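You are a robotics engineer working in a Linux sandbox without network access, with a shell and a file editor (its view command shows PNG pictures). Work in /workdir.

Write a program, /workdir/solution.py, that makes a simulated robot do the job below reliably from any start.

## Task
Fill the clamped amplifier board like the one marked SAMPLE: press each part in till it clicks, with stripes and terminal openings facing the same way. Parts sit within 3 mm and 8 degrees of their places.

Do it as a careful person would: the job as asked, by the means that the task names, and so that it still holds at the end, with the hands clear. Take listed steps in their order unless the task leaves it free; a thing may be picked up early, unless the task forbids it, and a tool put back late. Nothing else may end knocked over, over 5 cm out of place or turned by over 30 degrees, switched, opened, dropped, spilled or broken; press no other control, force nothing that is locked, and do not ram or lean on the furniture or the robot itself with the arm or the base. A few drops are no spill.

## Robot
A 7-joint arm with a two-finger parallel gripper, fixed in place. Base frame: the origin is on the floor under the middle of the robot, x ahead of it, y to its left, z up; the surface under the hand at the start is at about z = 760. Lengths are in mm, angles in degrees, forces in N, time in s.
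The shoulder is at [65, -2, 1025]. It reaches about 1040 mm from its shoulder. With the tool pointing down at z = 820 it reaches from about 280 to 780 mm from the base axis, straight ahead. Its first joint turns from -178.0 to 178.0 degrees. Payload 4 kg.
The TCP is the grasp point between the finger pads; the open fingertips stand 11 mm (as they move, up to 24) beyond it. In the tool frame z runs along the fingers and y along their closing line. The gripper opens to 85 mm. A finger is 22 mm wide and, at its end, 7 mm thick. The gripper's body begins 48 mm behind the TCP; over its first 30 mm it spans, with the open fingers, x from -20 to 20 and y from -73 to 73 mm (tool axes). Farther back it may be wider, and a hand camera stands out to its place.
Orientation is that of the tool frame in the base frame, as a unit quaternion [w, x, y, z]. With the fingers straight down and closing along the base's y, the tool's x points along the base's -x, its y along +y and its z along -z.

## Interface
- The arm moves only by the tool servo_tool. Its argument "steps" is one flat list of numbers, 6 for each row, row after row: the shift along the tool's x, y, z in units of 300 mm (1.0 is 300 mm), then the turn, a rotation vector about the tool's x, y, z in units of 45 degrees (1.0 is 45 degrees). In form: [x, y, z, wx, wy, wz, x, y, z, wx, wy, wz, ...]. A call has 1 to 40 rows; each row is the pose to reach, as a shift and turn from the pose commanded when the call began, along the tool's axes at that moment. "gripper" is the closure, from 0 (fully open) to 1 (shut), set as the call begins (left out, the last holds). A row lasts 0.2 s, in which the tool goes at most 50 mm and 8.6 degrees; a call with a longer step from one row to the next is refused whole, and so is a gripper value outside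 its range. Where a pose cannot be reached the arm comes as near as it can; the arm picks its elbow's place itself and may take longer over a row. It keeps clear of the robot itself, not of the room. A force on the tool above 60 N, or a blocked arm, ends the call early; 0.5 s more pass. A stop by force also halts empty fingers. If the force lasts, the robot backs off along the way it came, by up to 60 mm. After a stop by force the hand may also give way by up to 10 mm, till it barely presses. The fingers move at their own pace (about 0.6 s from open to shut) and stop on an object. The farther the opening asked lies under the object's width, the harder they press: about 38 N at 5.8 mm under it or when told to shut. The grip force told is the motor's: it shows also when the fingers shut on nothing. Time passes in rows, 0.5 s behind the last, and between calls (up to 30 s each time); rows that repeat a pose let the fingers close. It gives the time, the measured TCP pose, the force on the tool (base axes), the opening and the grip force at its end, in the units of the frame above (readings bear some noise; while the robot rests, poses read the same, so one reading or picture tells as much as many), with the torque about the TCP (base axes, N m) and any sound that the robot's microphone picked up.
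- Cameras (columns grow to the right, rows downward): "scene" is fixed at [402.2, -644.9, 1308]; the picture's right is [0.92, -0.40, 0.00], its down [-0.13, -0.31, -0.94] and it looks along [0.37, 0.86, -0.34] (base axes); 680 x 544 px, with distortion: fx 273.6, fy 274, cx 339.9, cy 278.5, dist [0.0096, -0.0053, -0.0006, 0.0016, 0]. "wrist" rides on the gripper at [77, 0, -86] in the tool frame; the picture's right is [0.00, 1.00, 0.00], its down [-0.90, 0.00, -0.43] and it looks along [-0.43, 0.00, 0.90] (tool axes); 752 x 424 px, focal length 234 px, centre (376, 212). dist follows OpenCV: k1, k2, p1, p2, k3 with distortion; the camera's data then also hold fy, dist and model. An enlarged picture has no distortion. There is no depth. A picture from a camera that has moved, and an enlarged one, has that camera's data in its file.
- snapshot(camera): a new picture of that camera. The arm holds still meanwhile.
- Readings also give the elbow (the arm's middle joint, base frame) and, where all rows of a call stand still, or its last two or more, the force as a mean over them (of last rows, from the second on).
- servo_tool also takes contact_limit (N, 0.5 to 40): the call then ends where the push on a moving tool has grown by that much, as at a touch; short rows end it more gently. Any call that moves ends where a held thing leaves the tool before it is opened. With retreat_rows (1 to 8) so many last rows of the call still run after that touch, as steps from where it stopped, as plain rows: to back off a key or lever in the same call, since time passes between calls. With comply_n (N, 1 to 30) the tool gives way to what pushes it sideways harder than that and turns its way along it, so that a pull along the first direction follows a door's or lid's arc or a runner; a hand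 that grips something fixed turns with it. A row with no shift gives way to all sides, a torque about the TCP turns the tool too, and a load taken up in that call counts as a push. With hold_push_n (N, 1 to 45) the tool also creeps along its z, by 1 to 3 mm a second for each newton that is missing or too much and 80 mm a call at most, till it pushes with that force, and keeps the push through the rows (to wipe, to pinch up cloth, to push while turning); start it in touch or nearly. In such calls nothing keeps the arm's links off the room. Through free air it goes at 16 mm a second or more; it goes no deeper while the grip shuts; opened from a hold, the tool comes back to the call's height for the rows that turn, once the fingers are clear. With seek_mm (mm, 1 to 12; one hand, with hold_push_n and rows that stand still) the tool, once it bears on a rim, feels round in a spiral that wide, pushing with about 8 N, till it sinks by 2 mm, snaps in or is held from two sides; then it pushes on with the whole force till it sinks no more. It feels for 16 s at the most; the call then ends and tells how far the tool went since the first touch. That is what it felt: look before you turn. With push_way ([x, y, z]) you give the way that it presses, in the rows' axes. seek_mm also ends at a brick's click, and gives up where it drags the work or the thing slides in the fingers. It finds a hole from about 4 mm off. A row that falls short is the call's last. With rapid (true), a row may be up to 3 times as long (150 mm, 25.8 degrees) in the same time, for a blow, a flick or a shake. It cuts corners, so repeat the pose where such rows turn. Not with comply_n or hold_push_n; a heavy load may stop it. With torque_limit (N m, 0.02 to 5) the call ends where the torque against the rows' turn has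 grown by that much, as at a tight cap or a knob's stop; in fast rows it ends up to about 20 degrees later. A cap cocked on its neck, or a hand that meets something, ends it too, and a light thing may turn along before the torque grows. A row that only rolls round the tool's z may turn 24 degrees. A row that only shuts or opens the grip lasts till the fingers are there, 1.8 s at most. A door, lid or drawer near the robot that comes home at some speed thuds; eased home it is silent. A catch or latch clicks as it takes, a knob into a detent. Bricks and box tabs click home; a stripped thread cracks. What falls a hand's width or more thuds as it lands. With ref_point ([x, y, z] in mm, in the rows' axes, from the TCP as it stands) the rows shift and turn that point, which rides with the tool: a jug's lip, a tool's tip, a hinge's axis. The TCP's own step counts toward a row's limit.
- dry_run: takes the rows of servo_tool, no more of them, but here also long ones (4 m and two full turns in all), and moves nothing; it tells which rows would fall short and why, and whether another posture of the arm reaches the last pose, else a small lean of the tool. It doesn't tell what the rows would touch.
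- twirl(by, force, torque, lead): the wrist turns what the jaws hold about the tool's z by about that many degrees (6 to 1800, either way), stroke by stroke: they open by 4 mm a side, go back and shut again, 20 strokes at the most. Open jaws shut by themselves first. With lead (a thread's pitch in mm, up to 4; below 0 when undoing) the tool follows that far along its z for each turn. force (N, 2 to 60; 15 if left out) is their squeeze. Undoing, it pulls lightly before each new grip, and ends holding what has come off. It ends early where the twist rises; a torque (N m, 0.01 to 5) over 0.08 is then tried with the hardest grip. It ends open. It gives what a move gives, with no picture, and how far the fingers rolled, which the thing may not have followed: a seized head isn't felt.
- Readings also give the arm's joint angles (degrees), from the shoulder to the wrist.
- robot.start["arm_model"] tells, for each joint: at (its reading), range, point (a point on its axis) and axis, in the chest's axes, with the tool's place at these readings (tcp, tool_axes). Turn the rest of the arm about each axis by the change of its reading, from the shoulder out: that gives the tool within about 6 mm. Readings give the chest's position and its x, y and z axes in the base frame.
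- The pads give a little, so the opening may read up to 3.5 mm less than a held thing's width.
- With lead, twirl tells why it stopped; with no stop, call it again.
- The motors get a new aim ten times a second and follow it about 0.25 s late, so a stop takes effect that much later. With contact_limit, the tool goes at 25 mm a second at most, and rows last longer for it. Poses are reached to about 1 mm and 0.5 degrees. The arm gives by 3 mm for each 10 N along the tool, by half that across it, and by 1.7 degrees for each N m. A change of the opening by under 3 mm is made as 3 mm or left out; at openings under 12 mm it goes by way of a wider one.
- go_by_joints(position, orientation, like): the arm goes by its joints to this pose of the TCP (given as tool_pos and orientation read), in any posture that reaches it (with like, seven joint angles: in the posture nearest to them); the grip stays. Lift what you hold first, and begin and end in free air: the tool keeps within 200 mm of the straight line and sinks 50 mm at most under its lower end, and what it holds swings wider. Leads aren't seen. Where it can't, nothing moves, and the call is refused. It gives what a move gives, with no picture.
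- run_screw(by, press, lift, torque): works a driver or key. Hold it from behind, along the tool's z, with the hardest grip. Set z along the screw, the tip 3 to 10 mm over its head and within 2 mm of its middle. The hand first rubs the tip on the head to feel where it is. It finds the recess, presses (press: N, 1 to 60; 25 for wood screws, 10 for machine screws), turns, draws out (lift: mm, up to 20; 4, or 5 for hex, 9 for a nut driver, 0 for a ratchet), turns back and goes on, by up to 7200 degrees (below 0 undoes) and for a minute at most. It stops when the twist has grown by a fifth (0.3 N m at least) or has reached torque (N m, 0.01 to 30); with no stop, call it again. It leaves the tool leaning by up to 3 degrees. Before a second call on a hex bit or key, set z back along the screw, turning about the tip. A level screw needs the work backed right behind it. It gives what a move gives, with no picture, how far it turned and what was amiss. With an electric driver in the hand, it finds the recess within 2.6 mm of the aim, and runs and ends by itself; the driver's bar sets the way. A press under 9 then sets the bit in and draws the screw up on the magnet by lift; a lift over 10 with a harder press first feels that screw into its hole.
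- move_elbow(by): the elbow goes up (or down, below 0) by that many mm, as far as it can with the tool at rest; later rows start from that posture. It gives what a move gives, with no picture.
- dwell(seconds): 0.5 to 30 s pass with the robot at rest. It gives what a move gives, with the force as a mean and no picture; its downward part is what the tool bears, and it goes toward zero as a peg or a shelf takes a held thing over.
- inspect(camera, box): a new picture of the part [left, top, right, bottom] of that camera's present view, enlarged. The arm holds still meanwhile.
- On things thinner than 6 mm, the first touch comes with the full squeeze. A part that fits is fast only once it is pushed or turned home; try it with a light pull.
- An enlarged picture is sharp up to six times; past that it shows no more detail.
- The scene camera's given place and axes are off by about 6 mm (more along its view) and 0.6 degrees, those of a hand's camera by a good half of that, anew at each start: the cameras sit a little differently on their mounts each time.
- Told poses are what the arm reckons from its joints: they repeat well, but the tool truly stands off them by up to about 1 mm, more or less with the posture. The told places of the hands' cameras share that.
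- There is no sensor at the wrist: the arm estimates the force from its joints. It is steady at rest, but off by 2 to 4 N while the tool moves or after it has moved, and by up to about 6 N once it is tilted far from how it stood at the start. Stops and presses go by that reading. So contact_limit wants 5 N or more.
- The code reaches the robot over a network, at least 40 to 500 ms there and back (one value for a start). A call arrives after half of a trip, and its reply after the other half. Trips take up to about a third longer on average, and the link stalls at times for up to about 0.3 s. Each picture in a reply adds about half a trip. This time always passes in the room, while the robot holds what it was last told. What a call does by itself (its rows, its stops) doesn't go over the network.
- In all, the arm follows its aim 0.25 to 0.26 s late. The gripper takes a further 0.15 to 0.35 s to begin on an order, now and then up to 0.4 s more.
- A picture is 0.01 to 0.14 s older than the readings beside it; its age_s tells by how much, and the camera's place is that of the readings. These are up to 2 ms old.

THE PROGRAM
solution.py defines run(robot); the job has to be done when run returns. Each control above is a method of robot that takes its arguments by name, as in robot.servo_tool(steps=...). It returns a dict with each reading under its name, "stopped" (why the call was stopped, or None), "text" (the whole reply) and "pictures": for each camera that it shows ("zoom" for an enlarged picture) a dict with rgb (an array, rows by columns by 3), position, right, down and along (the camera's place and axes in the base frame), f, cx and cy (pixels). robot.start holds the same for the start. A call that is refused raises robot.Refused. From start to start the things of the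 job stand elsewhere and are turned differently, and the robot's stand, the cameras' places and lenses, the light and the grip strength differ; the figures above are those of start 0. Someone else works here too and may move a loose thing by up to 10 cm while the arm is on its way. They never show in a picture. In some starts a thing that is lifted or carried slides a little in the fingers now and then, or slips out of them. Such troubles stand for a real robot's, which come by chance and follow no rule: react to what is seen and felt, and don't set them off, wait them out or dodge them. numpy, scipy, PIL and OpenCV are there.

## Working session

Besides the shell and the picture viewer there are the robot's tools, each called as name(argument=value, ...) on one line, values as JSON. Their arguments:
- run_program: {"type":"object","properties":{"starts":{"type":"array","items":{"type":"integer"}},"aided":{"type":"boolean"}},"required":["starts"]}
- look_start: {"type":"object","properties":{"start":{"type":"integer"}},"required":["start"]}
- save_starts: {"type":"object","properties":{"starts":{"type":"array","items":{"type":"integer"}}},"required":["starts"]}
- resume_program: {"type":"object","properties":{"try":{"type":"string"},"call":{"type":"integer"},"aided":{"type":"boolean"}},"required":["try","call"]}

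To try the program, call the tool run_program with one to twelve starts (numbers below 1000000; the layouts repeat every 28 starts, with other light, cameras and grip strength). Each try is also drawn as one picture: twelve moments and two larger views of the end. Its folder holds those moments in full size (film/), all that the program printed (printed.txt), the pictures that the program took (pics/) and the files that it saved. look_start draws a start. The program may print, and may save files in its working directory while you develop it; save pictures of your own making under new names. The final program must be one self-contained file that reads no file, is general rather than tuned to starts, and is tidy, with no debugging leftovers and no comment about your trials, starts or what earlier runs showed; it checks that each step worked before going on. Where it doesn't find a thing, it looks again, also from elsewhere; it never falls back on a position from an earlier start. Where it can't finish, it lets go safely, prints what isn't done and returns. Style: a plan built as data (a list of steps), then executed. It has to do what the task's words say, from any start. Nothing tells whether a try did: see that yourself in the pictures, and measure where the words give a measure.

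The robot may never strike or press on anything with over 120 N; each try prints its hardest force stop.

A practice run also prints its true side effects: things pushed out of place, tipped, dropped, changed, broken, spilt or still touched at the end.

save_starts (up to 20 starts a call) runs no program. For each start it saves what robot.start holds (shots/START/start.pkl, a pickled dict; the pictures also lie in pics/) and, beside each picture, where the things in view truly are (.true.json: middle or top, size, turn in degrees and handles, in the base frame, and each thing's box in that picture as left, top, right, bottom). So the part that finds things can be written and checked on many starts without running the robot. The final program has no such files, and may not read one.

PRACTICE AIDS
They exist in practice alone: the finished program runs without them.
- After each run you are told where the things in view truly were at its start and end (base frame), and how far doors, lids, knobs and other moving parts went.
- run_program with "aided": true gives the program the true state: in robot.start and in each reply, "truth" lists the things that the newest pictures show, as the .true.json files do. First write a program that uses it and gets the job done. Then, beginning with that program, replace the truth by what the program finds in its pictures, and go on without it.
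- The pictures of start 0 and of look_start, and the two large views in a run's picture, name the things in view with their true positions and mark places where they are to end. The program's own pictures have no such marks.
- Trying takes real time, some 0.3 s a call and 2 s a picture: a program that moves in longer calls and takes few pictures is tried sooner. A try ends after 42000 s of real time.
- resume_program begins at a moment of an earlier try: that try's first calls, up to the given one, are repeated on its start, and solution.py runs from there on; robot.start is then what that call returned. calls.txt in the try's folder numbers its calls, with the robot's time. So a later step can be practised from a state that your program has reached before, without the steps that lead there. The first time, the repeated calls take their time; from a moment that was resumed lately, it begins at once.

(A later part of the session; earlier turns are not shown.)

```bash
cd /workdir; cat src/p3_shapes.py src/p3b_hand.py src/p4_fit.py
```

```text
# ---------------------------------------------------------------- shapes of the parts

PIN = 6.0
PIN_WIDTH = 1.4
SHARP, OUTLINE = 0, 1


class Box:
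    """A solid block between two corners, given in a frame."""

    def __init__(self, frame, low, high, paint=""):
        low, high = np.array(low, float), np.array(high, float)
        self.pose, self.half, self.paint = frame @ Pose((low + high) / 2), np.abs(high - low) / 2, paint

    def corners(self):
        return self.pose @ (self.half * (np.indices((2, 2, 2)).reshape(3, -1).T * 2 - 1))

    def distance(self, points):
        """Distance of the points from the block, negative inside it."""
        gap = np.abs(self.pose.inv() @ points) - self.half
        return np.linalg.norm(np.maximum(gap, 0), axis=-1) + np.minimum(gap.max(-1), 0)

    def hit(self, origin, rays):
        """After how many of their own lengths the rays enter the block."""
        start, slope = self.pose.inv() @ origin, 1 / (rays @ self.pose.R + 1e-9)
        middle, span = -start * slope, self.half * np.abs(slope)
        enter, leave = (middle - span).max(-1), (middle + span).min(-1)
        return np.where((enter < leave) & (enter > 0), enter, np.inf)

    def top(self):
        return self.pose.p[2] + self.half[2]


def rectangle(width, depth, z=0.0):
    return np.array([[-1, -1, 0], [1, -1, 0], [1, 1, 0], [-1, 1, 0]]) * [width / 2, depth / 2, 0] + z * Z


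def circle(radius, sides, z=0.0):
    return radius * about(Z, np.arange(sides) * 360 / sides) @ X + z * Z


def spread(length, pitch):
    """Evenly spread fractions of a length, about a pitch apart."""
    count = max(1, int(round(length / pitch)))
    return (np.arange(count) + 0.5) / count


class Shape:
    """Sample points on a thing's painted faces and on its edges.

    skin rows: point, normal, area, paint.
    edge rows: point, tangent, both faces' normals, SHARP or OUTLINE, weight, and a gate with its limit:
    the sample is hidden by the thing itself unless the cosine between gate and line of sight exceeds the limit.
    """

    def __init__(self, pitch):
        self.pitch, self.skin, self.edges = pitch, [], []

    def dot(self, point, normal, area, paint):
        name = paint(point, normal) if callable(paint) else paint
        self.skin.append([*point, *normal, area, PAINTS.index(name)])

    def line(self, a, b, normal, other, kind=SHARP, weight=1.0, gate=Z, limit=-2.0):
        a, b = np.array(a, float), np.array(b, float)
        length = np.linalg.norm(b - a)
        steps = spread(length, self.pitch)
        for t in steps:
            self.edges.append([*(a + t * (b - a)), *((b - a) / length), *normal, *other, kind,
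                               weight * length / len(steps), *gate, limit])

    def mark(self, corners, normal, weight=1.0):
        """The border of a mark on a flat face."""
        for a, b in zip(corners, np.roll(corners, -1, 0)):
            self.line(a, b, normal, normal, weight=weight)

    def block_edges(self, low, high, bevel=0.2):
        middle, half = np.add(low, high) / 2, np.subtract(high, low) / 2
        for axis in range(3):
            along, one, two = np.roll(np.eye(3), -axis, 0)
            for a, b in ((one, two), (one, -two), (-one, two), (-one, -two)):
                centre = middle + (a + b) * (half - bevel)
                self.line(centre - along * half, centre + along * half, a, b)

    def block_faces(self, low, high, paint):
        middle, size = np.add(low, high) / 2, np.subtract(high, low)
        for axis in range(3):
            normal, one, two = np.roll(np.eye(3), -axis, 0)
            across, along = spread(size @ one, self.pitch) - 0.5, spread(size @ two, self.pitch) - 0.5
            area = (size @ one) * (size @ two) / len(across) / len(along)
            for side, s, t in product((-1, 1), across, along):
                self.dot(middle + size * (side * normal / 2 + s * one + t * two), side * normal, area, paint)

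    def ring(self, radius, z, first, second, weight=1.0):
        """A circular edge between two faces whose normals are given as (outward, upward)."""
        sides = max(8, int(2 * np.pi * radius / self.pitch))
        for out in circle(1, sides):
            self.edges.append([*(out * radius + z * Z), -out[1], out[0], 0, *(first[0] * out + first[1] * Z),
                               *(second[0] * out + second[1] * Z), SHARP, weight * 2 * np.pi * radius / sides, *Z, -2])

    def lathe(self, profile, paint):
        """A round body from its (radius, height) profile, given from the bottom up."""
        profile = np.array(profile, float)
        normals = unit(np.diff(profile, axis=0)[:, ::-1] * [1, -1])
        for (radius, z), first, second in zip(profile[1:-1], normals, normals[1:]):
            self.ring(radius, z, first, second)
        for a, b, normal in zip(profile, profile[1:], normals):
            length = np.linalg.norm(b - a)
            steps = spread(length, self.pitch)
            for radius, z in a + steps[:, None] * (b - a):
                sides = max(3, int(round(2 * np.pi * radius / self.pitch)))
                for out in circle(1, sides):
                    area = 2 * np.pi * radius / sides * length / len(steps)
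                    self.dot(out * radius + z * Z, normal[0] * out + normal[1] * Z, area, paint)
            if normal[0] > 0.9:
                outs = circle(1, 48 if self.pitch < 2 else 16)
                for before, out, after in zip(np.roll(outs, 1, 0), outs, np.roll(outs, -1, 0)):
                    self.line(out * a[0] + a[1] * Z, out * b[0] + b[1] * Z, unit(before + out), unit(out + after),
                              OUTLINE)

    def pin(self, x, width, shade):
        """A pin under a body that reaches about `shade` mm beyond it."""
        corners, length, weight = rectangle(width, PIN_WIDTH), PIN - 1, 3.0 if self.pitch < 2 else 1.5
        for top, corner in product(np.arange(4) * length / 4, corners):
            at = corner + [x, 0, -top]
            self.line(at, at - length / 4 * Z, X * np.sign(corner), Y * np.sign(corner), OUTLINE, weight, -Z,
                      -np.sin(np.arctan((top + 0.3) / shade)))
        for depth in (0.55 * length, 0.85 * length) if self.pitch < 2 else ():
            self.dot([x, 0, -depth], -Z, 40, "pin")
        tip = corners + [x, 0, -length]
        for a, b in zip(tip, np.roll(tip, -1, 0)):
            self.line(a, b, unit(np.cross(b - a, Z)), -Z, OUTLINE, weight, -Z, -np.sin(np.arctan(length / shade)))

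    def finish(self):
        self.skin = np.array(self.skin, np.float32).reshape(-1, 8)
        self.edges = np.array(self.edges, np.float32)
        return self


class Kind:
    """A kind of part. Its frame: origin under the body's middle, z up, x along its row of pins."""

    def __init__(self, name, style, size, paint, spacing=0.0, pin_width=PIN_WIDTH):
        self.name, self.style, self.paint, self.spacing, self.pin_width = name, style, paint, spacing, pin_width
        self.size = np.array(size, float)
        self.width, self.depth, self.height = size
        self.low, self.high = self.size * [-0.5, -0.5, 0], self.size * [0.5, 0.5, 1]
        self.round = style in ("can", "choke", "knob")
        self.keyed = style in ("can", "terminal")
        self.pin = PIN if spacing else 0.0
        self.middle = Z * self.height / 2
        self.rough, self.fine = self.build(max(2.5, self.width / 7)), self.build(1.0)
        base = circle(self.width / 2, 16) if self.round else rectangle(self.width, self.depth)
        self.body = np.vstack([base, base + self.height * Z])
        self.tips = np.array([[x, 0, -self.pin] for x in (-spacing / 2, spacing / 2)])
        self.hull = np.vstack([self.body, self.tips])
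        self.cloud = np.vstack([self.hull, self.tips * [1, 1, 0.5]] + [base + t * self.height * Z for t in (0.25, 0.5, 0.75)])
        self.points = np.vstack([self.fine.skin[:, :3]] + [self.tips * [1, 1, t] for t in (0.2, 0.4, 0.75, 1)])
        rolls = np.arange(0, 360, 10 if self.round and spacing else 180)
        turns = np.concatenate([about(Z, rolls), about(X, 180) @ about(Z, rolls)])
        if abs(self.depth - self.height) < 4 and not self.round:
            turns = np.concatenate([turns, about(X, 90) @ turns])
        slips = np.arange(-6, 6.1, 1) if style == "fins" else [0]
        self.twins = [Pose(self.middle + slip * X, turn) @ Pose(-self.middle) for turn in turns for slip in slips]

    def build(self, pitch):
        shape = Shape(pitch)
        getattr(self, "build_" + self.style)(shape)
        for x in (-self.spacing / 2, self.spacing / 2) if self.spacing else ():
            shape.pin(x, self.pin_width, (self.width + self.depth) / 4)
        return shape.finish()

    def chamfered(self, chamfer):
        radius, top = self.width / 2, self.height
        return [(0, 0), (radius - chamfer, 0), (radius, chamfer), (radius, top - chamfer), (radius - chamfer, top),
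                (0, top)]

    def build_block(self, shape):
        shape.block_edges(self.low, self.high)
        shape.block_faces(self.low, self.high, self.paint)

    def build_terminal(self, shape):
        """A block with two brass screws on top and two openings toward -y."""
        def paint(point, normal):
            near = abs(abs(point[0]) - 5) < 2.4
            if near and normal[2] > 0.5 and abs(point[1]) < 2.4:
                return "yellow"
            return "dark" if near and normal[1] < -0.5 and 2 < point[2] < 8 else "grey"
        shape.block_edges(self.low, self.high)
        shape.block_faces(self.low, self.high, paint)
        for x in (-5, 5):
            shape.mark(circle(2.4, 8, self.height) + x * X, Z)
            shape.mark(rectangle(5, 6)[:, [0, 2, 1]] + [x, -self.depth / 2, 5], -Y)

    def build_can(self, shape):
        """A sleeved cylinder with a bare top and a white stripe toward +x."""
        radius, stripe = self.width / 2, 28.0
        lid = 0.82 * radius - 1

        def paint(point, normal):
            if normal[2] > 0.9 and np.hypot(*point[:2]) < lid:
                return "metal"
            return "white" if normal[2] > -0.9 and abs(heading(point)) < stripe else self.paint
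        shape.lathe(self.chamfered(0.2 + radius / 14), paint)
        shape.ring(lid, self.height, (0, 1), (0, 1))
        for out in about(Z, np.array([-stripe, stripe])) @ X:
            shape.line(out * radius + Z, out * radius + Z * (self.height - 1), out, out, weight=1.5)
            shape.line(out * lid + Z * self.height, out * (radius - 0.4) + Z * self.height, Z, Z, weight=4.0)

    def build_choke(self, shape):
        """Copper windings between two dark flanges."""
        radius, top, flange = self.width / 2, self.height, 3.0
        shape.lathe([(0, 0), (radius, 0), (radius, flange), (radius, top - flange), (radius, top), (0, top)],
                    lambda point, normal: "orange" if flange < point[2] < top - flange else "dark")

    def build_knob(self, shape):
        """A ribbed cylinder with a bore underneath."""
        def paint(point, normal):
            if normal[2] < -0.9 and np.hypot(*point[:2]) < 3:
                return "dark"
            return "grey" if abs(normal[2]) > 0.9 else "any"
        shape.lathe(self.chamfered(1.0), paint)
        shape.ring(3.4, 0, (0, -1), (0, -1), weight=2.0)

    def build_fins(self, shape):
        """A base plate with eight fins across it."""
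        plate, fin = 4.0, 1.6
        pitch = (self.width - fin) / 7

        def paint(point, normal):
            aside = abs(wrap(point[0] - pitch / 2, pitch))
            if point[2] < plate or abs(normal[0]) > 0.5 or (shape.pitch < 2 and aside < 0.7):
                return "metal"
            return "dark" if shape.pitch < 2 and aside > 1.7 else "any"
        shape.block_faces(self.low, self.high, paint)
        shape.block_edges(self.low, [*self.high[:2], plate], bevel=0)
        shape.edges = [edge for edge in shape.edges if edge[2] < plate - 0.2]
        for x, side in product(np.linspace(-1, 1, 8) * (self.width - fin) / 2, (-1, 1)):
            at = np.array([x + side * fin / 2, self.depth / 2, self.height])
            outer = abs(at[0]) > self.width / 2 - 0.1
            weight = 1.0 if outer else 0.3
            shape.line(at * [1, -1, 1], at, Z, side * X if outer else Z, weight=weight)
            for way in (-1, 1):
                top = at * [1, way, 1]
                shape.line([*top[:2], plate], top, way * Y, side * X if outer else way * Y, weight=weight)

    def squared(self, R, normal):
        """The nearest axes with which the part lies flat against a plane with that normal."""
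        own = normal @ R
        if self.round and abs(own[2]) < 0.7:
            flat = unit(own * [1, 1, 0])
        else:
            flat = np.sign(own) * (np.abs(own) == np.abs(own).max())
        return rot(shortest_turn(R @ flat, normal)) @ R

    def rests(self):
        """The ways it can lie or stand, before turning about the vertical."""
        rolls = {"can": range(0, 360, 45), "choke": (0, 45, 90, 135), "knob": (0,), "terminal": (0, 90, 180)}
        lying = [about(X, 90) @ about(Z, roll) for roll in rolls.get(self.style, (0, 90))]
        return np.array(lying + [np.eye(3), about(X, 180)])


RED_FUSE = Kind("red fuse", "block", (19, 5, 12), "red", 9.2, 5.2)
BLUE_FUSE = Kind("blue fuse", "block", (19, 5, 12), "blue", 9.2, 5.2)
FILM = Kind("film capacitor", "block", (18, 10, 15), "yellow", 11)
RELAY = Kind("relay", "block", (20, 16, 16), "orange", 12)
TERMINAL = Kind("terminal block", "terminal", (20, 12, 15), "grey", 10)
GREEN_CAN = Kind("green capacitor", "can", (13, 13, 20), "green", 5.2)
PURPLE_CAN = Kind("purple capacitor", "can", (13, 13, 20), "purple", 5.2)
BIG_CAN = Kind("large capacitor", "can", (25, 25, 35.2), "dark", 10)
CHOKE = Kind("choke", "choke", (18, 18, 18.2), "orange", 8)
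HEAT_SINK = Kind("heat sink", "fins", (40, 22, 29), "metal", 24)
KNOB = Kind("knob", "knob", (16, 16, 16), "grey")
KINDS = [RED_FUSE, BLUE_FUSE, FILM, RELAY, GREEN_CAN, PURPLE_CAN, CHOKE, BIG_CAN, HEAT_SINK, TERMINAL, KNOB]


class Place:
    """A place on the board's drawing, and the kinds of parts that fit its holes."""

    def __init__(self, name, x, y, *kinds):
        self.name, self.at, self.kinds = name, Pose([x, y, KNOB_SEAT if KNOB in kinds else 0]), kinds


KNOB_SEAT = 10.5
FUSES, SLIM_CANS = (RED_FUSE, BLUE_FUSE), (GREEN_CAN, PURPLE_CAN)
PLACES = [Place("C1", -82, 45, BIG_CAN), Place("C2", -42, 45, BIG_CAN), Place("HS1", 7, 45, HEAT_SINK),
          Place("L1", 54, 45, CHOKE), Place("L2", 86, 45, CHOKE),
          Place("F1", -88, 3, *FUSES), Place("F2", -60, 3, *FUSES),
          Place("C3", -33, 3, *SLIM_CANS), Place("C5", -9, 3, *SLIM_CANS), Place("C6", 15, 3, *SLIM_CANS),
          Place("C4", 39, 3, *SLIM_CANS), Place("C7", 64, 3, FILM), Place("C8", 90, 3, FILM),
          Place("J1", -86, -40, TERMINAL), Place("K1", -50, -40, RELAY), Place("K2", -14, -40, RELAY),
          Place("J2", 22, -40, TERMINAL), Place("VOL", 56, -40, KNOB), Place("BASS", 88, -40, KNOB)]
HOLES = np.array([place.at.p + tip * [1, 1, 0] for place in PLACES if KNOB not in place.kinds
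                  for tip in place.kinds[0].tips])


# ---------------------------------------------------------------- the hand's shape

FINGER = 11.0
PAD = 34.0


def tip_reach(opening):
    """How far the fingertips stand beyond the TCP."""
    return np.sqrt(57.15 ** 2 - (opening / 2 - 6) ** 2) - 34.2


def finger_blocks(opening):
    """Corners of the blocks that make up both fingers, in the tool frame."""
    half, tip = opening / 2, tip_reach(opening)
    blocks = [([-FINGER, half, tip - 38], [FINGER, half + 7, tip]),
              ([-8, half + 7, tip - 40], [8, half + 13, tip - 7]),
              ([-15, max(0, half - 10), -50], [15, half + 29, tip - 38])]
    return [(np.multiply(low, [1, side, 1]), np.multiply(high, [1, side, 1])) for low, high in blocks for side in (-1, 1)]


def palm_blocks(opening):
    """Corners of the blocks that make up the hand's body, its camera and the wrist."""
    side = max(opening / 2 + 52, 50)
    return [([-21, -side, -80], [21, side, -46]), ([-40, -45, -135], [40, 45, -74]),
            ([-54, -25, -115], [-28, 25, -76]), ([40, -17, -114], [90, 17, -77]), ([60, -17, -114], [98, 17, -92]),
            ([-48, -48, -165], [80, 48, -128]), ([-50, -50, -340], [50, 50, -160])]


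def hand_boxes(tool, opening):
    return [Box(tool, low, high, "hand") for low, high in finger_blocks(opening) + palm_blocks(opening)[:1]]


def surface(blocks, pitch):
    """Points on the blocks' faces, each followed by its face's normal."""
    rows = []
    for low, high in blocks:
        low, high = np.minimum(low, high), np.maximum(low, high)
        lines = [np.linspace(a, b, int(np.ceil((b - a) / pitch)) + 1) for a, b in zip(low, high)]
        for axis, (side, level) in product(range(3), ((-1, low), (1, high))):
            face = np.meshgrid(*lines[:axis], level[axis], *lines[axis + 1:])
            points = np.stack(face, -1).reshape(-1, 3)
            rows.append(np.hstack([points, np.tile(side * np.eye(3)[axis], (len(points), 1))]))
    return np.vstack(rows)


@cache
def hand_surfaces(opening):
    """The surfaces of the fingers' ends, and of the rest of the hand."""
    blocks = finger_blocks(opening)
    return surface(blocks[:4], 2.0), surface(blocks[4:] + palm_blocks(opening), 12.0)


def undersides(R, opening):
    """Points of both surfaces that face down when the tool has these axes, from the TCP."""
    return [rows[rows[:, 3:] @ R[2] < -0.05, :3] @ R.T for rows in hand_surfaces(round(opening))]


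# ---------------------------------------------------------------- fitting shapes to pictures


def edge_sight(edges, facing):
    """Which edge samples show, and which lie on the outline; facing gives cosines with the way to the camera."""
    first, second = facing(edges[:, 6:9]), facing(edges[:, 9:12])
    outline = first * second < 0
    shown = np.where(edges[:, 12] == OUTLINE, outline, np.maximum(first, second) > 0.12 * ~outline)
    return shown & (facing(edges[:, 14:17]) > edges[:, 17]), outline


def edge_offsets(view, edges, pose, reach):
    """Finds the picture's edges near a shape's own: points, picture normals, offsets in mm and weights."""
    way = unit(pose.inv() @ view.pose.p - edges[:, :3])
    shown, outline = edge_sight(edges, lambda columns: (way * columns).sum(1))
    points = pose @ edges[:, :3]
    uv = view.project(points)
    along = view.project(points + edges[:, 3:6] @ pose.R.T) - uv
    scale = view.scale(pose.p)
    shown &= view.inside(uv, reach * scale + 3) & ~view.hidden(points) & (np.hypot(*along.T) > 0.25 * scale)
    points, uv, along = points[shown], uv[shown], unit(along[shown])
    normal = along[:, ::-1] * [1, -1]
    step = max(0.5, reach * scale / 10)
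    offsets = np.arange(-12, 13) * step
    spots = uv[:, None] + offsets[:, None] * normal[:, None]
    profile = sum(sample(view.tone, spots + side * along[:, None]) for side in (-0.3 * scale, 0, 0.3 * scale)) / 3
    gap = max(1, int(round(1.0 / step)))
    slope = np.zeros(profile.shape[:2])
    slope[:, gap:-gap] = np.linalg.norm(profile[:, 2 * gap:] - profile[:, :-2 * gap], axis=-1)
    peak = (slope > np.roll(slope, 1, 1)) & (slope >= np.roll(slope, -1, 1))
    peak[:, :gap + 1] = peak[:, -gap - 1:] = False
    worth = peak * slope / (slope + 0.15) * np.exp(-(offsets / scale / reach) ** 2)
    best = worth.argmax(1).clip(1, len(offsets) - 2)
    before, here, after = (slope[np.arange(len(best)), best + k] for k in (-1, 0, 1))
    found = offsets[best] + step * (0.5 * (before - after) / np.minimum(before - 2 * here + after, -1e-6)).clip(-1, 1)
    weight = edges[shown, 13] * np.where(outline[shown], 1.0, 0.6)
    return points, normal, found / scale, weight, (worth.max(1) > 0) * here ** 2 / (here ** 2 + 0.07 ** 2)


def refine(shape, pose, views, slack=(3, 3, 3, 15, 15, 15), axes=np.eye(3), pivot=Z * 0, reaches=(1.5, 1, 0.7, 0.5, 0.5)):
    """Pulls a shape onto the edges in the pictures; slack is the doubt in its shifts and turns along the axes.

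    Returns the pose and the share of its edges that were found.
    """
    start, stiffness, share = pose, np.kron(np.eye(2), axes.T) / np.array(slack, float)[:, None], 0.0
    for reach in reaches:
        centre = pose @ pivot
        rows = [stiffness]
        sides = [stiffness @ np.r_[start @ pivot - centre, rotvec(start.R @ pose.R.T)]]
        found = total = 1e-6
        for view in views:
            points, normal, offset, weight, strength = edge_offsets(view, shape.edges, pose, reach)
            base = view.project(points)
            slopes = np.stack([((view.project(points + 0.1 * axis) - base) * normal).sum(1) for axis in np.eye(3)], 1)
            slopes /= 0.1 * view.scale(pose.p)
            trust = strength / (1 + (offset / (0.4 * reach)) ** 2)
            root = np.sqrt(weight * trust / 4) / (0.4 * reach)
            rows.append(root[:, None] * np.hstack([slopes, np.radians(np.cross(points - centre, slopes))]))
            sides.append(root * offset)
            found += (weight * strength * np.exp(-(offset / 0.6) ** 2)).sum()
            total += weight.sum()
        step = np.linalg.lstsq(np.vstack(rows), np.concatenate(sides), rcond=None)[0]
        pose, share = Pose(centre, pose.R).nudged(step) @ Pose(-pivot), found / total * (total > 1)
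    return pose, share


def align(views, part):
    """Shifts each camera by the little that makes its picture agree with the others about the part."""
    for view in views:
        sight = rot(shortest_turn(Z, view.pose.p - part.centre))
        pose = refine(part.kind.fine, part.pose, [view], (0.7, 0.7, 0.01, 0.01, 0.01, 0.01), sight)[0]
        view.pose = view.pose.shifted(part.pose.p - pose.p)


def rate(shape, R, p, views, narrow=False):
    """How well a shape explains the pictures in each of many poses.

    Returns the evidence, for comparing these poses, and the match, which is near 1 for a true find.
    """
    skin, edges = shape.skin, shape.edges
    R, paint = R.astype(np.float32), skin[:, 7].astype(int)
    sums = np.zeros((6, len(R)))
    for view in views:
        axes = view.pose.R.T.astype(np.float32) @ R
        origin = ((p - view.pose.p) @ view.pose.R).astype(np.float32)
        way = -unit(((origin + axes @ skin[:, :3].mean(0))[:, None] @ axes)[:, 0])

        def pixels(pose, point):
            x, y, z = ((axes[:, k] @ point.T + origin[:, k, None])[pose] for k in range(3))
            x, y = x / z, y / z
            u, v = (x * view.f + view.centre[0]).astype(int), (y * view.f + view.centre[1]).astype(int)
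            within = (u >= 0) & (u < view.size[0]) & (v >= 0) & (v < view.size[1])
            index = (v * view.size[0] + u) * within
            return x, y, index, within & (view.depth.ravel()[index] > z - 2.5)

        facing = way @ skin[:, 3:6].T
        which = np.nonzero(facing > 0.15)
        _, _, index, shown = pixels(which, skin[:, :3])
        weight = facing[which] * skin[which[1], 6]
        value = view.paints.reshape(-1, len(PAINTS))[index, paint[which[1]]]
        sums[:3] += [np.bincount(which[0], weight * term, len(R)) for term in (shown * value, shown, 1)]

        which = np.nonzero(edge_sight(edges, lambda columns: way @ columns.T)[0])
        x, y, index, shown = pixels(which, edges[:, :3])
        along_x, along_y, along_z = ((axes[:, k] @ edges[:, 3:6].T)[which] for k in range(3))
        du, dv = along_x - x * along_z, along_y - y * along_z
        length = np.hypot(du, dv) + 1e-6
        cos, sin = view.edges[narrow].reshape(-1, 2)[index].T
        value = np.maximum(((dv * dv - du * du) * cos - 2 * du * dv * sin) / length ** 2, -0.2)
        weight = edges[which[1], 13] * np.minimum(length, 1)
        sums[3:] += [np.bincount(which[0], weight * term, len(R)) for term in (shown * value, shown, 1)]
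    painted, seen_area, area, lined, seen_length, length = sums + 1e-6
    evidence = (painted * 0.15 + lined - 0.25 * seen_length) / len(views)
    return evidence, 0.4 * painted / (0.75 * seen_area + 0.25 * area) + 0.8 * lined / (0.75 * seen_length + 0.25 * length)


def judge(kind, poses, views):
    """Evidence and match for each of a few poses of a part."""
    return rate(kind.fine, np.array([pose.R for pose in poses]), np.array([pose.p for pose in poses]), views, True)


def fit_in_hand(kind, hold, view):
    """How a part sits between the fingers, given how it was taken: it may have slid up or down, or swivelled.

    One picture does not tell how far off the part is, so that is left as it was.
    """
    taken = view.tool @ hold
    side, centre = view.tool.R[:, 1], taken @ kind.middle
    sight = unit(view.pose.p - centre)
    axes = np.column_stack([unit(np.cross(side, sight)), side, unit(sight - side * (sight @ side))])
    slide, turn = np.reshape(np.meshgrid(np.arange(-9, 9.1, 1.5), range(-30, 31, 6)), (2, -1))
    R = about(side, turn) @ taken.R
    p = centre + np.outer(slide, Z) - R @ kind.middle
    best = rate(kind.fine, R, p, [view])[0].argmax()
    (kept, share), (slid, other) = (
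        refine(kind.fine, pose, [view], (0.5, 0.1, 0.01, 0.01, swivel, 0.01), axes, kind.middle)
        for pose, swivel in ((taken, 0.2), (Pose(p[best], R[best]), 2.0)))
    return view.tool.inv() @ (slid if other > share + 0.15 else kept)
```

```bash
cd /workdir; cat src/p5_bench.py src/p5b_setup.py
```

```text
# ---------------------------------------------------------------- the bench and the parts on it

BOARD_LEVEL, FOAM_LEVEL, PLATE_LEVEL = 21.6, 14.0, 5.0
BOARD_SIZE, FOAM_SIZE = (210.0, 140.0), (236.0, 173.0)
SURE, LIKELY = 0.62, 0.3


class Relief:
    """Heights of things on a 1 mm grid that lies along the board's axes."""

    CORNER, SIZE = np.array([-480, -400]), np.array([1240, 860])

    def __init__(self, frame, heights):
        self.frame, self.heights = frame, np.full(self.SIZE[::-1], heights, np.float32)

    def copy(self):
        return Relief(self.frame, self.heights)

    def cells(self, points):
        flat = (points[..., :2] - self.frame.p[:2]) @ self.frame.R[:2, :2] - self.CORNER
        return np.clip(np.round(flat).astype(int), 0, self.SIZE - 1)

    def at(self, points):
        cells = self.cells(points)
        return self.heights[cells[..., 1], cells[..., 0]]

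    def add_block(self, block):
        cover = np.zeros(self.heights.shape, np.uint8)
        cv2.fillConvexPoly(cover, cv2.convexHull(self.cells(block.corners()).astype(np.int32)), 1)
        np.maximum(self.heights, block.top(), out=self.heights, where=cover > 0)

    def add_points(self, points):
        for shift in rectangle(0.8, 0.8):
            cells = self.cells(points + shift)
            np.maximum.at(self.heights, (cells[:, 1], cells[:, 0]), points[:, 2])

    def add_part(self, part):
        self.add_points(part.pose @ part.kind.points)

    def grown(self, radius):
        """With all things wider by that many mm, or narrower."""
        return Relief(self.frame, (cv2.dilate if radius > 0 else cv2.erode)(self.heights, disc(abs(radius))))


class Part:
    """A part as last seen; `origin` tells who put it there: None, or the name of the move."""

    def __init__(self, kind, pose, score=1.0, origin=None):
        self.kind, self.score, self.origin = kind, score, origin
        self.put(pose)

    def put(self, pose):
        self.pose, self.centre, self.box = pose, pose @ self.kind.middle, Box(pose, self.kind.low, self.kind.high)
        self.upright = pose.R[2, 2] > 0.9

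    def overlaps(self, other):
        return min(self.box.distance(other.centre), other.box.distance(self.centre)) < 1.5


class Bench:
    """What is known of the furniture round the board."""

    def __init__(self, board, foam, edge):
        self.board, self.table = board, board.p[2] - BOARD_LEVEL
        self.base = board.at_height(self.table)
        self.foam = foam.at_height(self.table + FOAM_LEVEL)
        self.edge = edge
        half = np.array(FOAM_SIZE) / 2
        self.blocks = [Box(self.base, [-700, edge, -30], [900, 600, 0], "table"),
                       Box(self.foam, [*-half, -FOAM_LEVEL], [*half, 0], "foam"),
                       Box(self.base, [-118, -95, 0], [118, 73, PLATE_LEVEL], "dark"),
                       Box(self.base, [-113, -50, 0], [113, 50, BOARD_LEVEL - 0.3], "dark"),
                       Box(self.base, [-100, -65, 0], [100, 65, BOARD_LEVEL - 0.3], "dark"),
                       Box(board, [-105, -70, -1.6], [105, 70, 0], "red")]
        self.relief = Relief(board, self.table)
        for block in self.blocks[1:]:
            self.relief.add_block(block)
        self.support = self.relief.grown(-2)
        self.pots = [Box(board @ Pose([x, y, 0]), [-r, -r, 0], [r, r, top], "metal")
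                     for x, y in ((56, -40), (88, -40)) for r, top in ((7, 9), (3, 20.5))]

    def on_foam(self, point):
        return (np.abs((self.foam.inv() @ point)[:2]) < np.divide(FOAM_SIZE, 2)).all()

    def on_board(self, point):
        return (np.abs((self.board.inv() @ point)[:2]) < np.divide(BOARD_SIZE, 2)).all()

    def may_hold(self, part):
        """Whether the part's pins may be wedged in the foam."""
        pinned = part.kind.pin > 0 and part.pose.R[2, 2] > 0.6 and not part.origin
        return bool(pinned) and any(map(self.on_foam, part.pose @ part.kind.tips))

    def drop(self, kind, R, centres):
        """Origins of a part that is let down onto the furniture with these axes over these points."""
        hull = (kind.cloud - kind.middle) @ np.swapaxes(R, 1, 2) + centres[:, None]
        gaps = self.support.at(hull) - hull[..., 2]
        sunk = (R[:, 2, 2] > 0.9) & (self.support.at(centres) > self.table + 10)
        gaps[:, kind.cloud[:, 2] < 0] -= 99 * sunk[:, None]
        return centres + gaps.max(1)[:, None] * Z - R @ kind.middle

    def spots(self, kind, views, low, high):
        """Places between two corners of the board's frame where the part's main paint shows, best first."""
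        points = self.base @ (np.stack(np.meshgrid(*map(np.arange, low, high, (2, 2))), -1) @ np.eye(2, 3))
        points[..., 2] = self.support.at(points) + kind.depth * 0.65
        votes = count = 0
        for view in views:
            shown = view.shows(points)
            paint = blur(view.paints[..., PAINTS.index(kind.paint)].clip(0, 1), 0.25 * kind.depth * view.zoom)
            votes, count = votes + shown * sample(paint, view.project(points)), count + shown
        votes = votes / (count + 0.5)
        peaks = (votes == ndimage.maximum_filter(votes, int(kind.depth / 2) | 3)) & (votes > 0.08)
        return points[peaks][np.argsort(-votes[peaks])][:30]

    def guesses(self, kind, spot, views):
        """Scores, axes and origins of the likeliest ways in which the part may rest near a spot."""
        rests = kind.rests()
        if self.support.at(spot) < self.table + 10 and kind.pin:
            rests = rests[rests[:, 2, 2] < 0.9]
        R = (about(Z, np.arange(0, 360, 20))[:, None] @ rests).reshape(-1, 3, 3)
        shifts = np.vstack([circle(0.2 * kind.width, 4), np.zeros(3)])
        R, centres = R.repeat(len(shifts), 0), np.tile(spot + shifts, (len(R), 1))
        p = self.drop(kind, R, centres)
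        scores = rate(kind.rough, R, p, views)[0]
        chosen = []
        for index in np.argsort(-scores)[:150]:
            if all(np.trace(R[index].T @ R[other]) < 2.2 for other in chosen) and len(chosen) < 6:
                chosen.append(index)
        return scores[chosen], R[chosen], p[chosen]

    def climb(self, kind, R, p, views, count=60):
        """Improves several poses at once by random steps; returns the best part."""
        rng = np.random.default_rng(0)
        for size in (1.0, 0.8, 0.6, 0.45, 0.3, 0.2):
            noise = rng.normal(size=(len(R), count, 6)) * size
            noise[:, :count // 2, 2:4] = noise[:, 0] = 0
            leaning = rot((noise[..., 2:5] * [16, 16, 12]).reshape(-1, 3))
            rolled = about(Z, noise[..., 5].ravel() * 25 * kind.round)
            axes = leaning @ R.repeat(count, 0) @ rolled
            centres = (p + R @ kind.middle).repeat(count, 0) + noise[..., :2].reshape(-1, 2) @ np.eye(2, 3) * 3
            origins = self.drop(kind, axes, centres)
            scores = rate(kind.rough, axes, origins, views, size < 0.5)[0].reshape(len(R), count)
            best = scores.argmax(1) + count * np.arange(len(R))
            best = best[np.argsort(-scores.max(1))][:6 if size > 0.7 else 3]
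            R, p = axes[best], origins[best]
        return self.polish(kind, [Pose(*pair) for pair in zip(p, R)], views)

    def settled(self, kind, pose):
        """The nearest pose in which the part rests flat."""
        R = kind.squared(pose.R, Z)
        return Pose(self.drop(kind, R[None], (pose @ kind.middle)[None])[0], R)

    def polish(self, kind, poses, views):
        """Fits the poses and their look-alikes to the edges; returns the best as a part."""
        def best(options):
            R, p = np.array([pose.R for pose in options]), np.array([pose.p for pose in options])
            evidence, match = rate(kind.fine, R, p, views, True)
            afloat = np.abs(self.drop(kind, R, p + R @ kind.middle) - p)[:, 2]
            askew = np.array([angle_between(pose, self.settled(kind, pose)) for pose in options])
            doubt = 0.3 * ramp(afloat, 1, 5) + 0.06 * ramp(askew, 0.5, 3) + 0.04 * (R[:, 2, 2] < -0.7)
            index = (evidence - doubt * np.abs(evidence)).argmax()
            return options[index], match[index] - doubt[index]

        def fits(pose):
            flat = self.settled(kind, pose)
            rolling = kind.round and abs(flat.R[2, 2]) < 0.5
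            axes = about(Z, heading(flat.R[:, 2]))
            return [refine(kind.fine, pose, views, pivot=kind.middle)[0],
                    refine(kind.fine, flat, views, (3, 3, 0.1, 15 if rolling else 0.01, 0.01, 15), axes, kind.middle)[0]]
        pose, _ = best(poses + [fit for pose in poses for fit in fits(pose)])
        twin, _ = best([pose @ twin for twin in kind.twins])
        pose, score = best([pose, twin, *fits(twin)])
        return Part(kind, pose, score)

    def find(self, wanted, views, low, high, known=()):
        """All that looks like one of the wanted kinds between two corners of the board's frame, best first."""
        found = []
        for kind in (kind for kind in KINDS if kind in wanted):
            leads, mine, count = [], [], wanted.count(kind)
            for spot in self.spots(kind, views, low, high):
                near = nearest(views, spot)
                if len(near) > 1 and all(part.box.distance(spot) > 1 for part in [*known, *found] if part.score > SURE):
                    leads.append((near, *self.guesses(kind, spot, near)))
            leads.sort(key=lambda lead: -lead[1][0])
            for near, scores, R, p in leads:
                sure = [part for part in mine if part.score > SURE]
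                if len(sure) >= count and scores[0] < 0.85 * leads[count - 1][1][0]:
                    break
                if not any(map(Part(kind, Pose(p[0], R[0])).overlaps, sure)):
                    part = self.climb(kind, R, p, near)
                    if not any(part.overlaps(other) and other.score > part.score for other in mine):
                        mine = [other for other in mine if not part.overlaps(other)] + [part]
            found += mine
        return sorted((part for part in found if part.score > LIKELY), key=lambda part: -part.score)


def nearest(views, spot):
    """The pictures that show a spot largest."""
    return sorted((view for view in views if view.shows(spot, 15)), key=lambda view: -view.scale(spot))[:5]


# ---------------------------------------------------------------- finding the furniture

TABLE_GUESS = 760.0


def outline(width, depth):
    shape = Shape(4.0)
    shape.mark(rectangle(width, depth), Z)
    return shape.finish()


def white_balance(view):
    """Gains that make the bright, pale table neutral."""
    colours = blur(view.raw.astype(np.float32), 2).reshape(-1, 3)
    pale = colours[(colours.min(1) > 0.8 * colours.max(1)) & (colours.max(1) < 245)]
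    table = np.median(pale[pale[:, 1] >= np.percentile(pale[:, 1], 70)], 0)
    return table[1] / table


def slabs(view, colour, z, size):
    """Poses of the level slabs of about that size whose colour shows in the picture, x along their length."""
    grid = Pose([-1100, -1100, z]) @ (2.0 * np.indices((1100, 1100)).T @ np.eye(2, 3))
    ahead = (grid - view.pose.p) @ view.pose.R[:, 2] > 10
    mask = colour(sample(blur(view.rgb, 0.7), view.project(grid))) & ahead
    mask = morph(morph(mask, cv2.MORPH_CLOSE, 6), cv2.MORPH_OPEN, 3)
    found = []
    for contour in cv2.findContours(mask.astype(np.uint8), cv2.RETR_EXTERNAL, cv2.CHAIN_APPROX_NONE)[0]:
        middle, sides, turn = cv2.minAreaRect(contour)
        if np.abs(2 * np.sort(sides)[::-1] / size - 1).max() < 0.2 and cv2.contourArea(contour) > 0.5 * np.prod(sides):
            found.append(Pose([*(2 * np.array(middle) - 1100), z], about(Z, turn + 90 * (sides[0] < sides[1]))))
    return found


def facing_along(pose, way):
    """The slab's pose, turned half round if its x points against that way."""
    return pose if pose.R[:, 0] @ way > 0 else pose @ Pose(R=about(Z, 180))


def match_holes(view, board):
    """Pixels of the board's holes in a picture, and the holes' numbers."""
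    scale, red = view.scale(board.p), view.rgb[..., 0]
    around = cv2.morphologyEx(red, cv2.MORPH_CLOSE, np.ones((int(5 * scale) | 1,) * 2))
    _, _, stats, centres = cv2.connectedComponentsWithStats((red < 0.5 * around).astype(np.uint8))
    area = stats[:, 4] / scale ** 2
    pixels = centres[(area > 3) & (area < 30) & (stats[:, 4] > 0.4 * stats[:, 2] * stats[:, 3])
                     & view.inside(centres, 4 * scale)] + 0.5
    spots = board.inv() @ view.ground(pixels, board.p[2])
    pairs = np.zeros(0, int)
    for turn, stretch in product(np.arange(-5, 6), (0.97, 1, 1.03)):
        shifts = (HOLES - stretch * (spots @ about(Z, turn))[:, None]).reshape(-1, 3)
        near = np.flatnonzero(np.abs(shifts).max(1) < 20)
        if len(near):
            group = max(cKDTree(shifts[near]).query_ball_point(shifts[near], 1.5), key=len)
            pairs = max(pairs, near[group], key=len)
    spot, hole = np.divmod(pairs, len(HOLES))
    return pixels[spot], hole


def calibrate(views, board):
    """How the camera really sits on its mount, and the board's pose, from pictures of the board's holes."""
    matches = [(view, *match_holes(view, board)) for view in views]
    matches = [match for match in matches if len(match[2]) >= 12]
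    if len(matches) < 5:
        raise Trouble("the board's holes are not to be seen")

    def poses(x):
        return Pose().nudged(x[:6]), board.nudged(np.r_[x[6:9], 0, 0, x[9]])

    def misfit(x):
        correction, placed = poses(x)
        terms = [x[:6] / [4, 4, 4, 0.5, 0.5, 0.5]]
        for (view, pixels, holes), slip in zip(matches, x[10:].reshape(-1, 6)):
            seen = view.project(placed @ HOLES[holes], view.tool.nudged(slip) @ MOUNT @ correction)
            terms += [(seen - pixels).ravel() / view.scale(placed.p) / 0.15, slip / [0.3, 0.3, 0.3, 0.05, 0.05, 0.05]]
        return np.concatenate(terms)
    return poses(least_squares(misfit, np.zeros(10 + 6 * len(matches)), loss="soft_l1").x)


def table_edge(board, views):
    """Where the table ends in front, as y in the board's frame."""
    ys = np.arange(-115, -260, -1.0)
    points = board @ np.stack(np.broadcast_arrays(np.arange(150, 400, 5.0), ys[:, None], -BOARD_LEVEL), -1)
    light = np.max([sample(view.rgb[..., 1], view.project(points)) * view.shows(points) for view in views], 0)
    light = np.median(light, axis=1)
    return ys[np.argmax(np.r_[light[:-1] < 0.6 * np.percentile(light[:25], 70), True])]


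def find_slots(view, foam):
    """The open slots in the foam, as their middles and lengths."""
    step = 0.25
    xs, ys = (np.arange(6 - size / 2, size / 2 - 6, step) for size in FOAM_SIZE)
    points = foam @ np.stack(np.broadcast_arrays(xs, ys[:, None], 0), -1)
    top = sample(view.rgb, view.project(points))
    red, clear = top[..., 0], view.shows(points, 4)
    around = cv2.morphologyEx(red, cv2.MORPH_CLOSE, np.ones((29, 1)))
    _, _, stats, centres = cv2.connectedComponentsWithStats(((red < 0.68 * around) & clear).astype(np.uint8))
    slots = []
    for (left, upper, length, width, area), centre in zip(stats[1:], centres[1:]):
        window = np.s_[max(upper - 10, 0):upper + width + 10, max(left - 10, 0):left + length + 10]
        rim = np.ones(red[window].shape, bool)
        rim[5:-5, 5:-5] = False
        if 7 < length * step < 32 and 2 < area / length * step < 4.2 and width * step < 5 \
                and (pink(top[window]) & clear[window])[rim].mean() > 0.93:
            slots.append((foam @ [xs[0] + centre[0] * step, ys[0] + centre[1] * step, 0], length * step))
    return slots


def foam_came_along(before, after, point):
    """Whether the foam's slots and mottling round a point kept their place in the picture while the hand rose."""
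    points = point + (0.7 * np.indices((140, 140)).reshape(2, -1).T - 49) @ np.eye(2, 3)
    then, now = before.project(points), after.project(points)

    def detail(view, uv):
        green = np.log(view.rgb[..., 1] + 12)
        foam = morph(pink(blur(view.rgb, 2)), cv2.MORPH_CLOSE, 2.5 * view.zoom) & (view.backdrop != "hand")
        foam = morph(foam, cv2.MORPH_ERODE, 8).astype(np.float32)
        wide = blur(green * foam, 2 * view.zoom) / (blur(foam, 2 * view.zoom) + 1e-3)
        return sample((blur(green, 0.5 * view.zoom) - wide).clip(-0.1, 0.1) * foam, uv)
    first = unit(detail(before, then))
    return first @ unit(detail(after, then)) > max(first @ unit(detail(after, now)), 0.2)


def locate_sample(views, rough):
    """The sample's pose, from where its relays and film capacitors show and then from its outline."""
    marks = [(place.at.p + kind.height * Z, PAINTS.index(kind.paint))
             for place in PLACES for kind in place.kinds if kind in (RELAY, FILM)]
    turns = np.add.outer((0, 180), np.arange(-6, 7, 2)).ravel()
    shifts = (np.indices((41, 41)).reshape(2, -1).T * 2.0 - 40) @ np.eye(2, 3)
    votes = 0
    for view, (mark, paint) in product(views, marks):
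        points = rough @ (shifts[:, None] + about(Z, turns) @ mark)
        votes = votes + sample(blur(view.paints[..., paint].clip(0, 1), 4 * view.zoom), view.project(points))
    shift, turn = np.unravel_index(votes.argmax(), votes.shape)
    pose = rough @ Pose(shifts[shift], about(Z, turns[turn]))
    return refine(outline(*BOARD_SIZE), pose, views, (5, 5, 0.01, 0.01, 0.01, 3), reaches=(5, 3, 1.5, 1))[0]


def read_board(views, frame):
    """For each place of a board: how well the best kind of part matches there, that kind, and its seat."""
    result = []
    for place in PLACES:
        options = []
        for kind, turn in product(place.kinds, (0, 180) if place.kinds[0].keyed else (0,)):
            seat = place.at @ Pose(R=about(Z, turn))
            pose = refine(kind.fine, frame @ seat, views, (1.5, 1.5, 1, 0.01, 0.01, 0.01))[0]
            evidence, match = judge(kind, [pose], views)
            options.append((evidence[0], match[0], kind, seat))
        result.append(max(options, key=lambda option: option[0])[1:])
    return result


def clutter_relief(bench, views, parts):
    """All space behind and beside the foam that the pictures do not show to be empty."""
    step, ceiling = 3, 150
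    xs, ys, zs = np.arange(-330, 700, step), np.arange(bench.edge + 8, 400, step), np.arange(2, ceiling, 5.0)
    grid = bench.base @ np.stack(np.broadcast_arrays(xs, ys[:, None], 0.0), -1)
    beyond = bench.foam.inv() @ grid - [*np.divide(FOAM_SIZE, 2), 0]
    doubtful = (beyond[..., :2].max(-1) > 6) & ((ys[:, None] > 80) | (xs > 150))
    columns = np.nonzero(doubtful)
    voxels = grid[columns][:, None] + zs[:, None] * Z
    needed = np.tile(np.where(zs < 40, 2, 1), (len(voxels), 1))
    for view in views:
        left = np.nonzero(needed > 0)
        uv = view.project(voxels[left])
        u, v = np.clip(uv, 0, view.size - 1).astype(int).T
        needed[left] -= view.inside(uv) & view.bare[v, u] & (view.backdrop[v, u] != "hand")
    for part in parts:
        near = np.linalg.norm(voxels[:, 0] - part.centre, axis=1) < 60
        needed[near] *= part.box.distance(voxels[near] * [1, 1, 0] + part.centre * Z) > 5
    heights = np.zeros(doubtful.shape, np.float32)
    heights[columns] = (np.cumprod(needed > 0, axis=1) * (zs + 4)).max(1)
    heights = cv2.morphologyEx(heights, cv2.MORPH_OPEN, np.ones((2, 2)))
    heights[heights > ceiling - 5] = 260
    relief = Relief(bench.board, bench.table)
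    relief.add_points(grid.reshape(-1, 3) + heights.reshape(-1, 1) * Z)
    relief.heights = cv2.morphologyEx(relief.heights, cv2.MORPH_CLOSE, np.ones((step, step)))
    return relief
```

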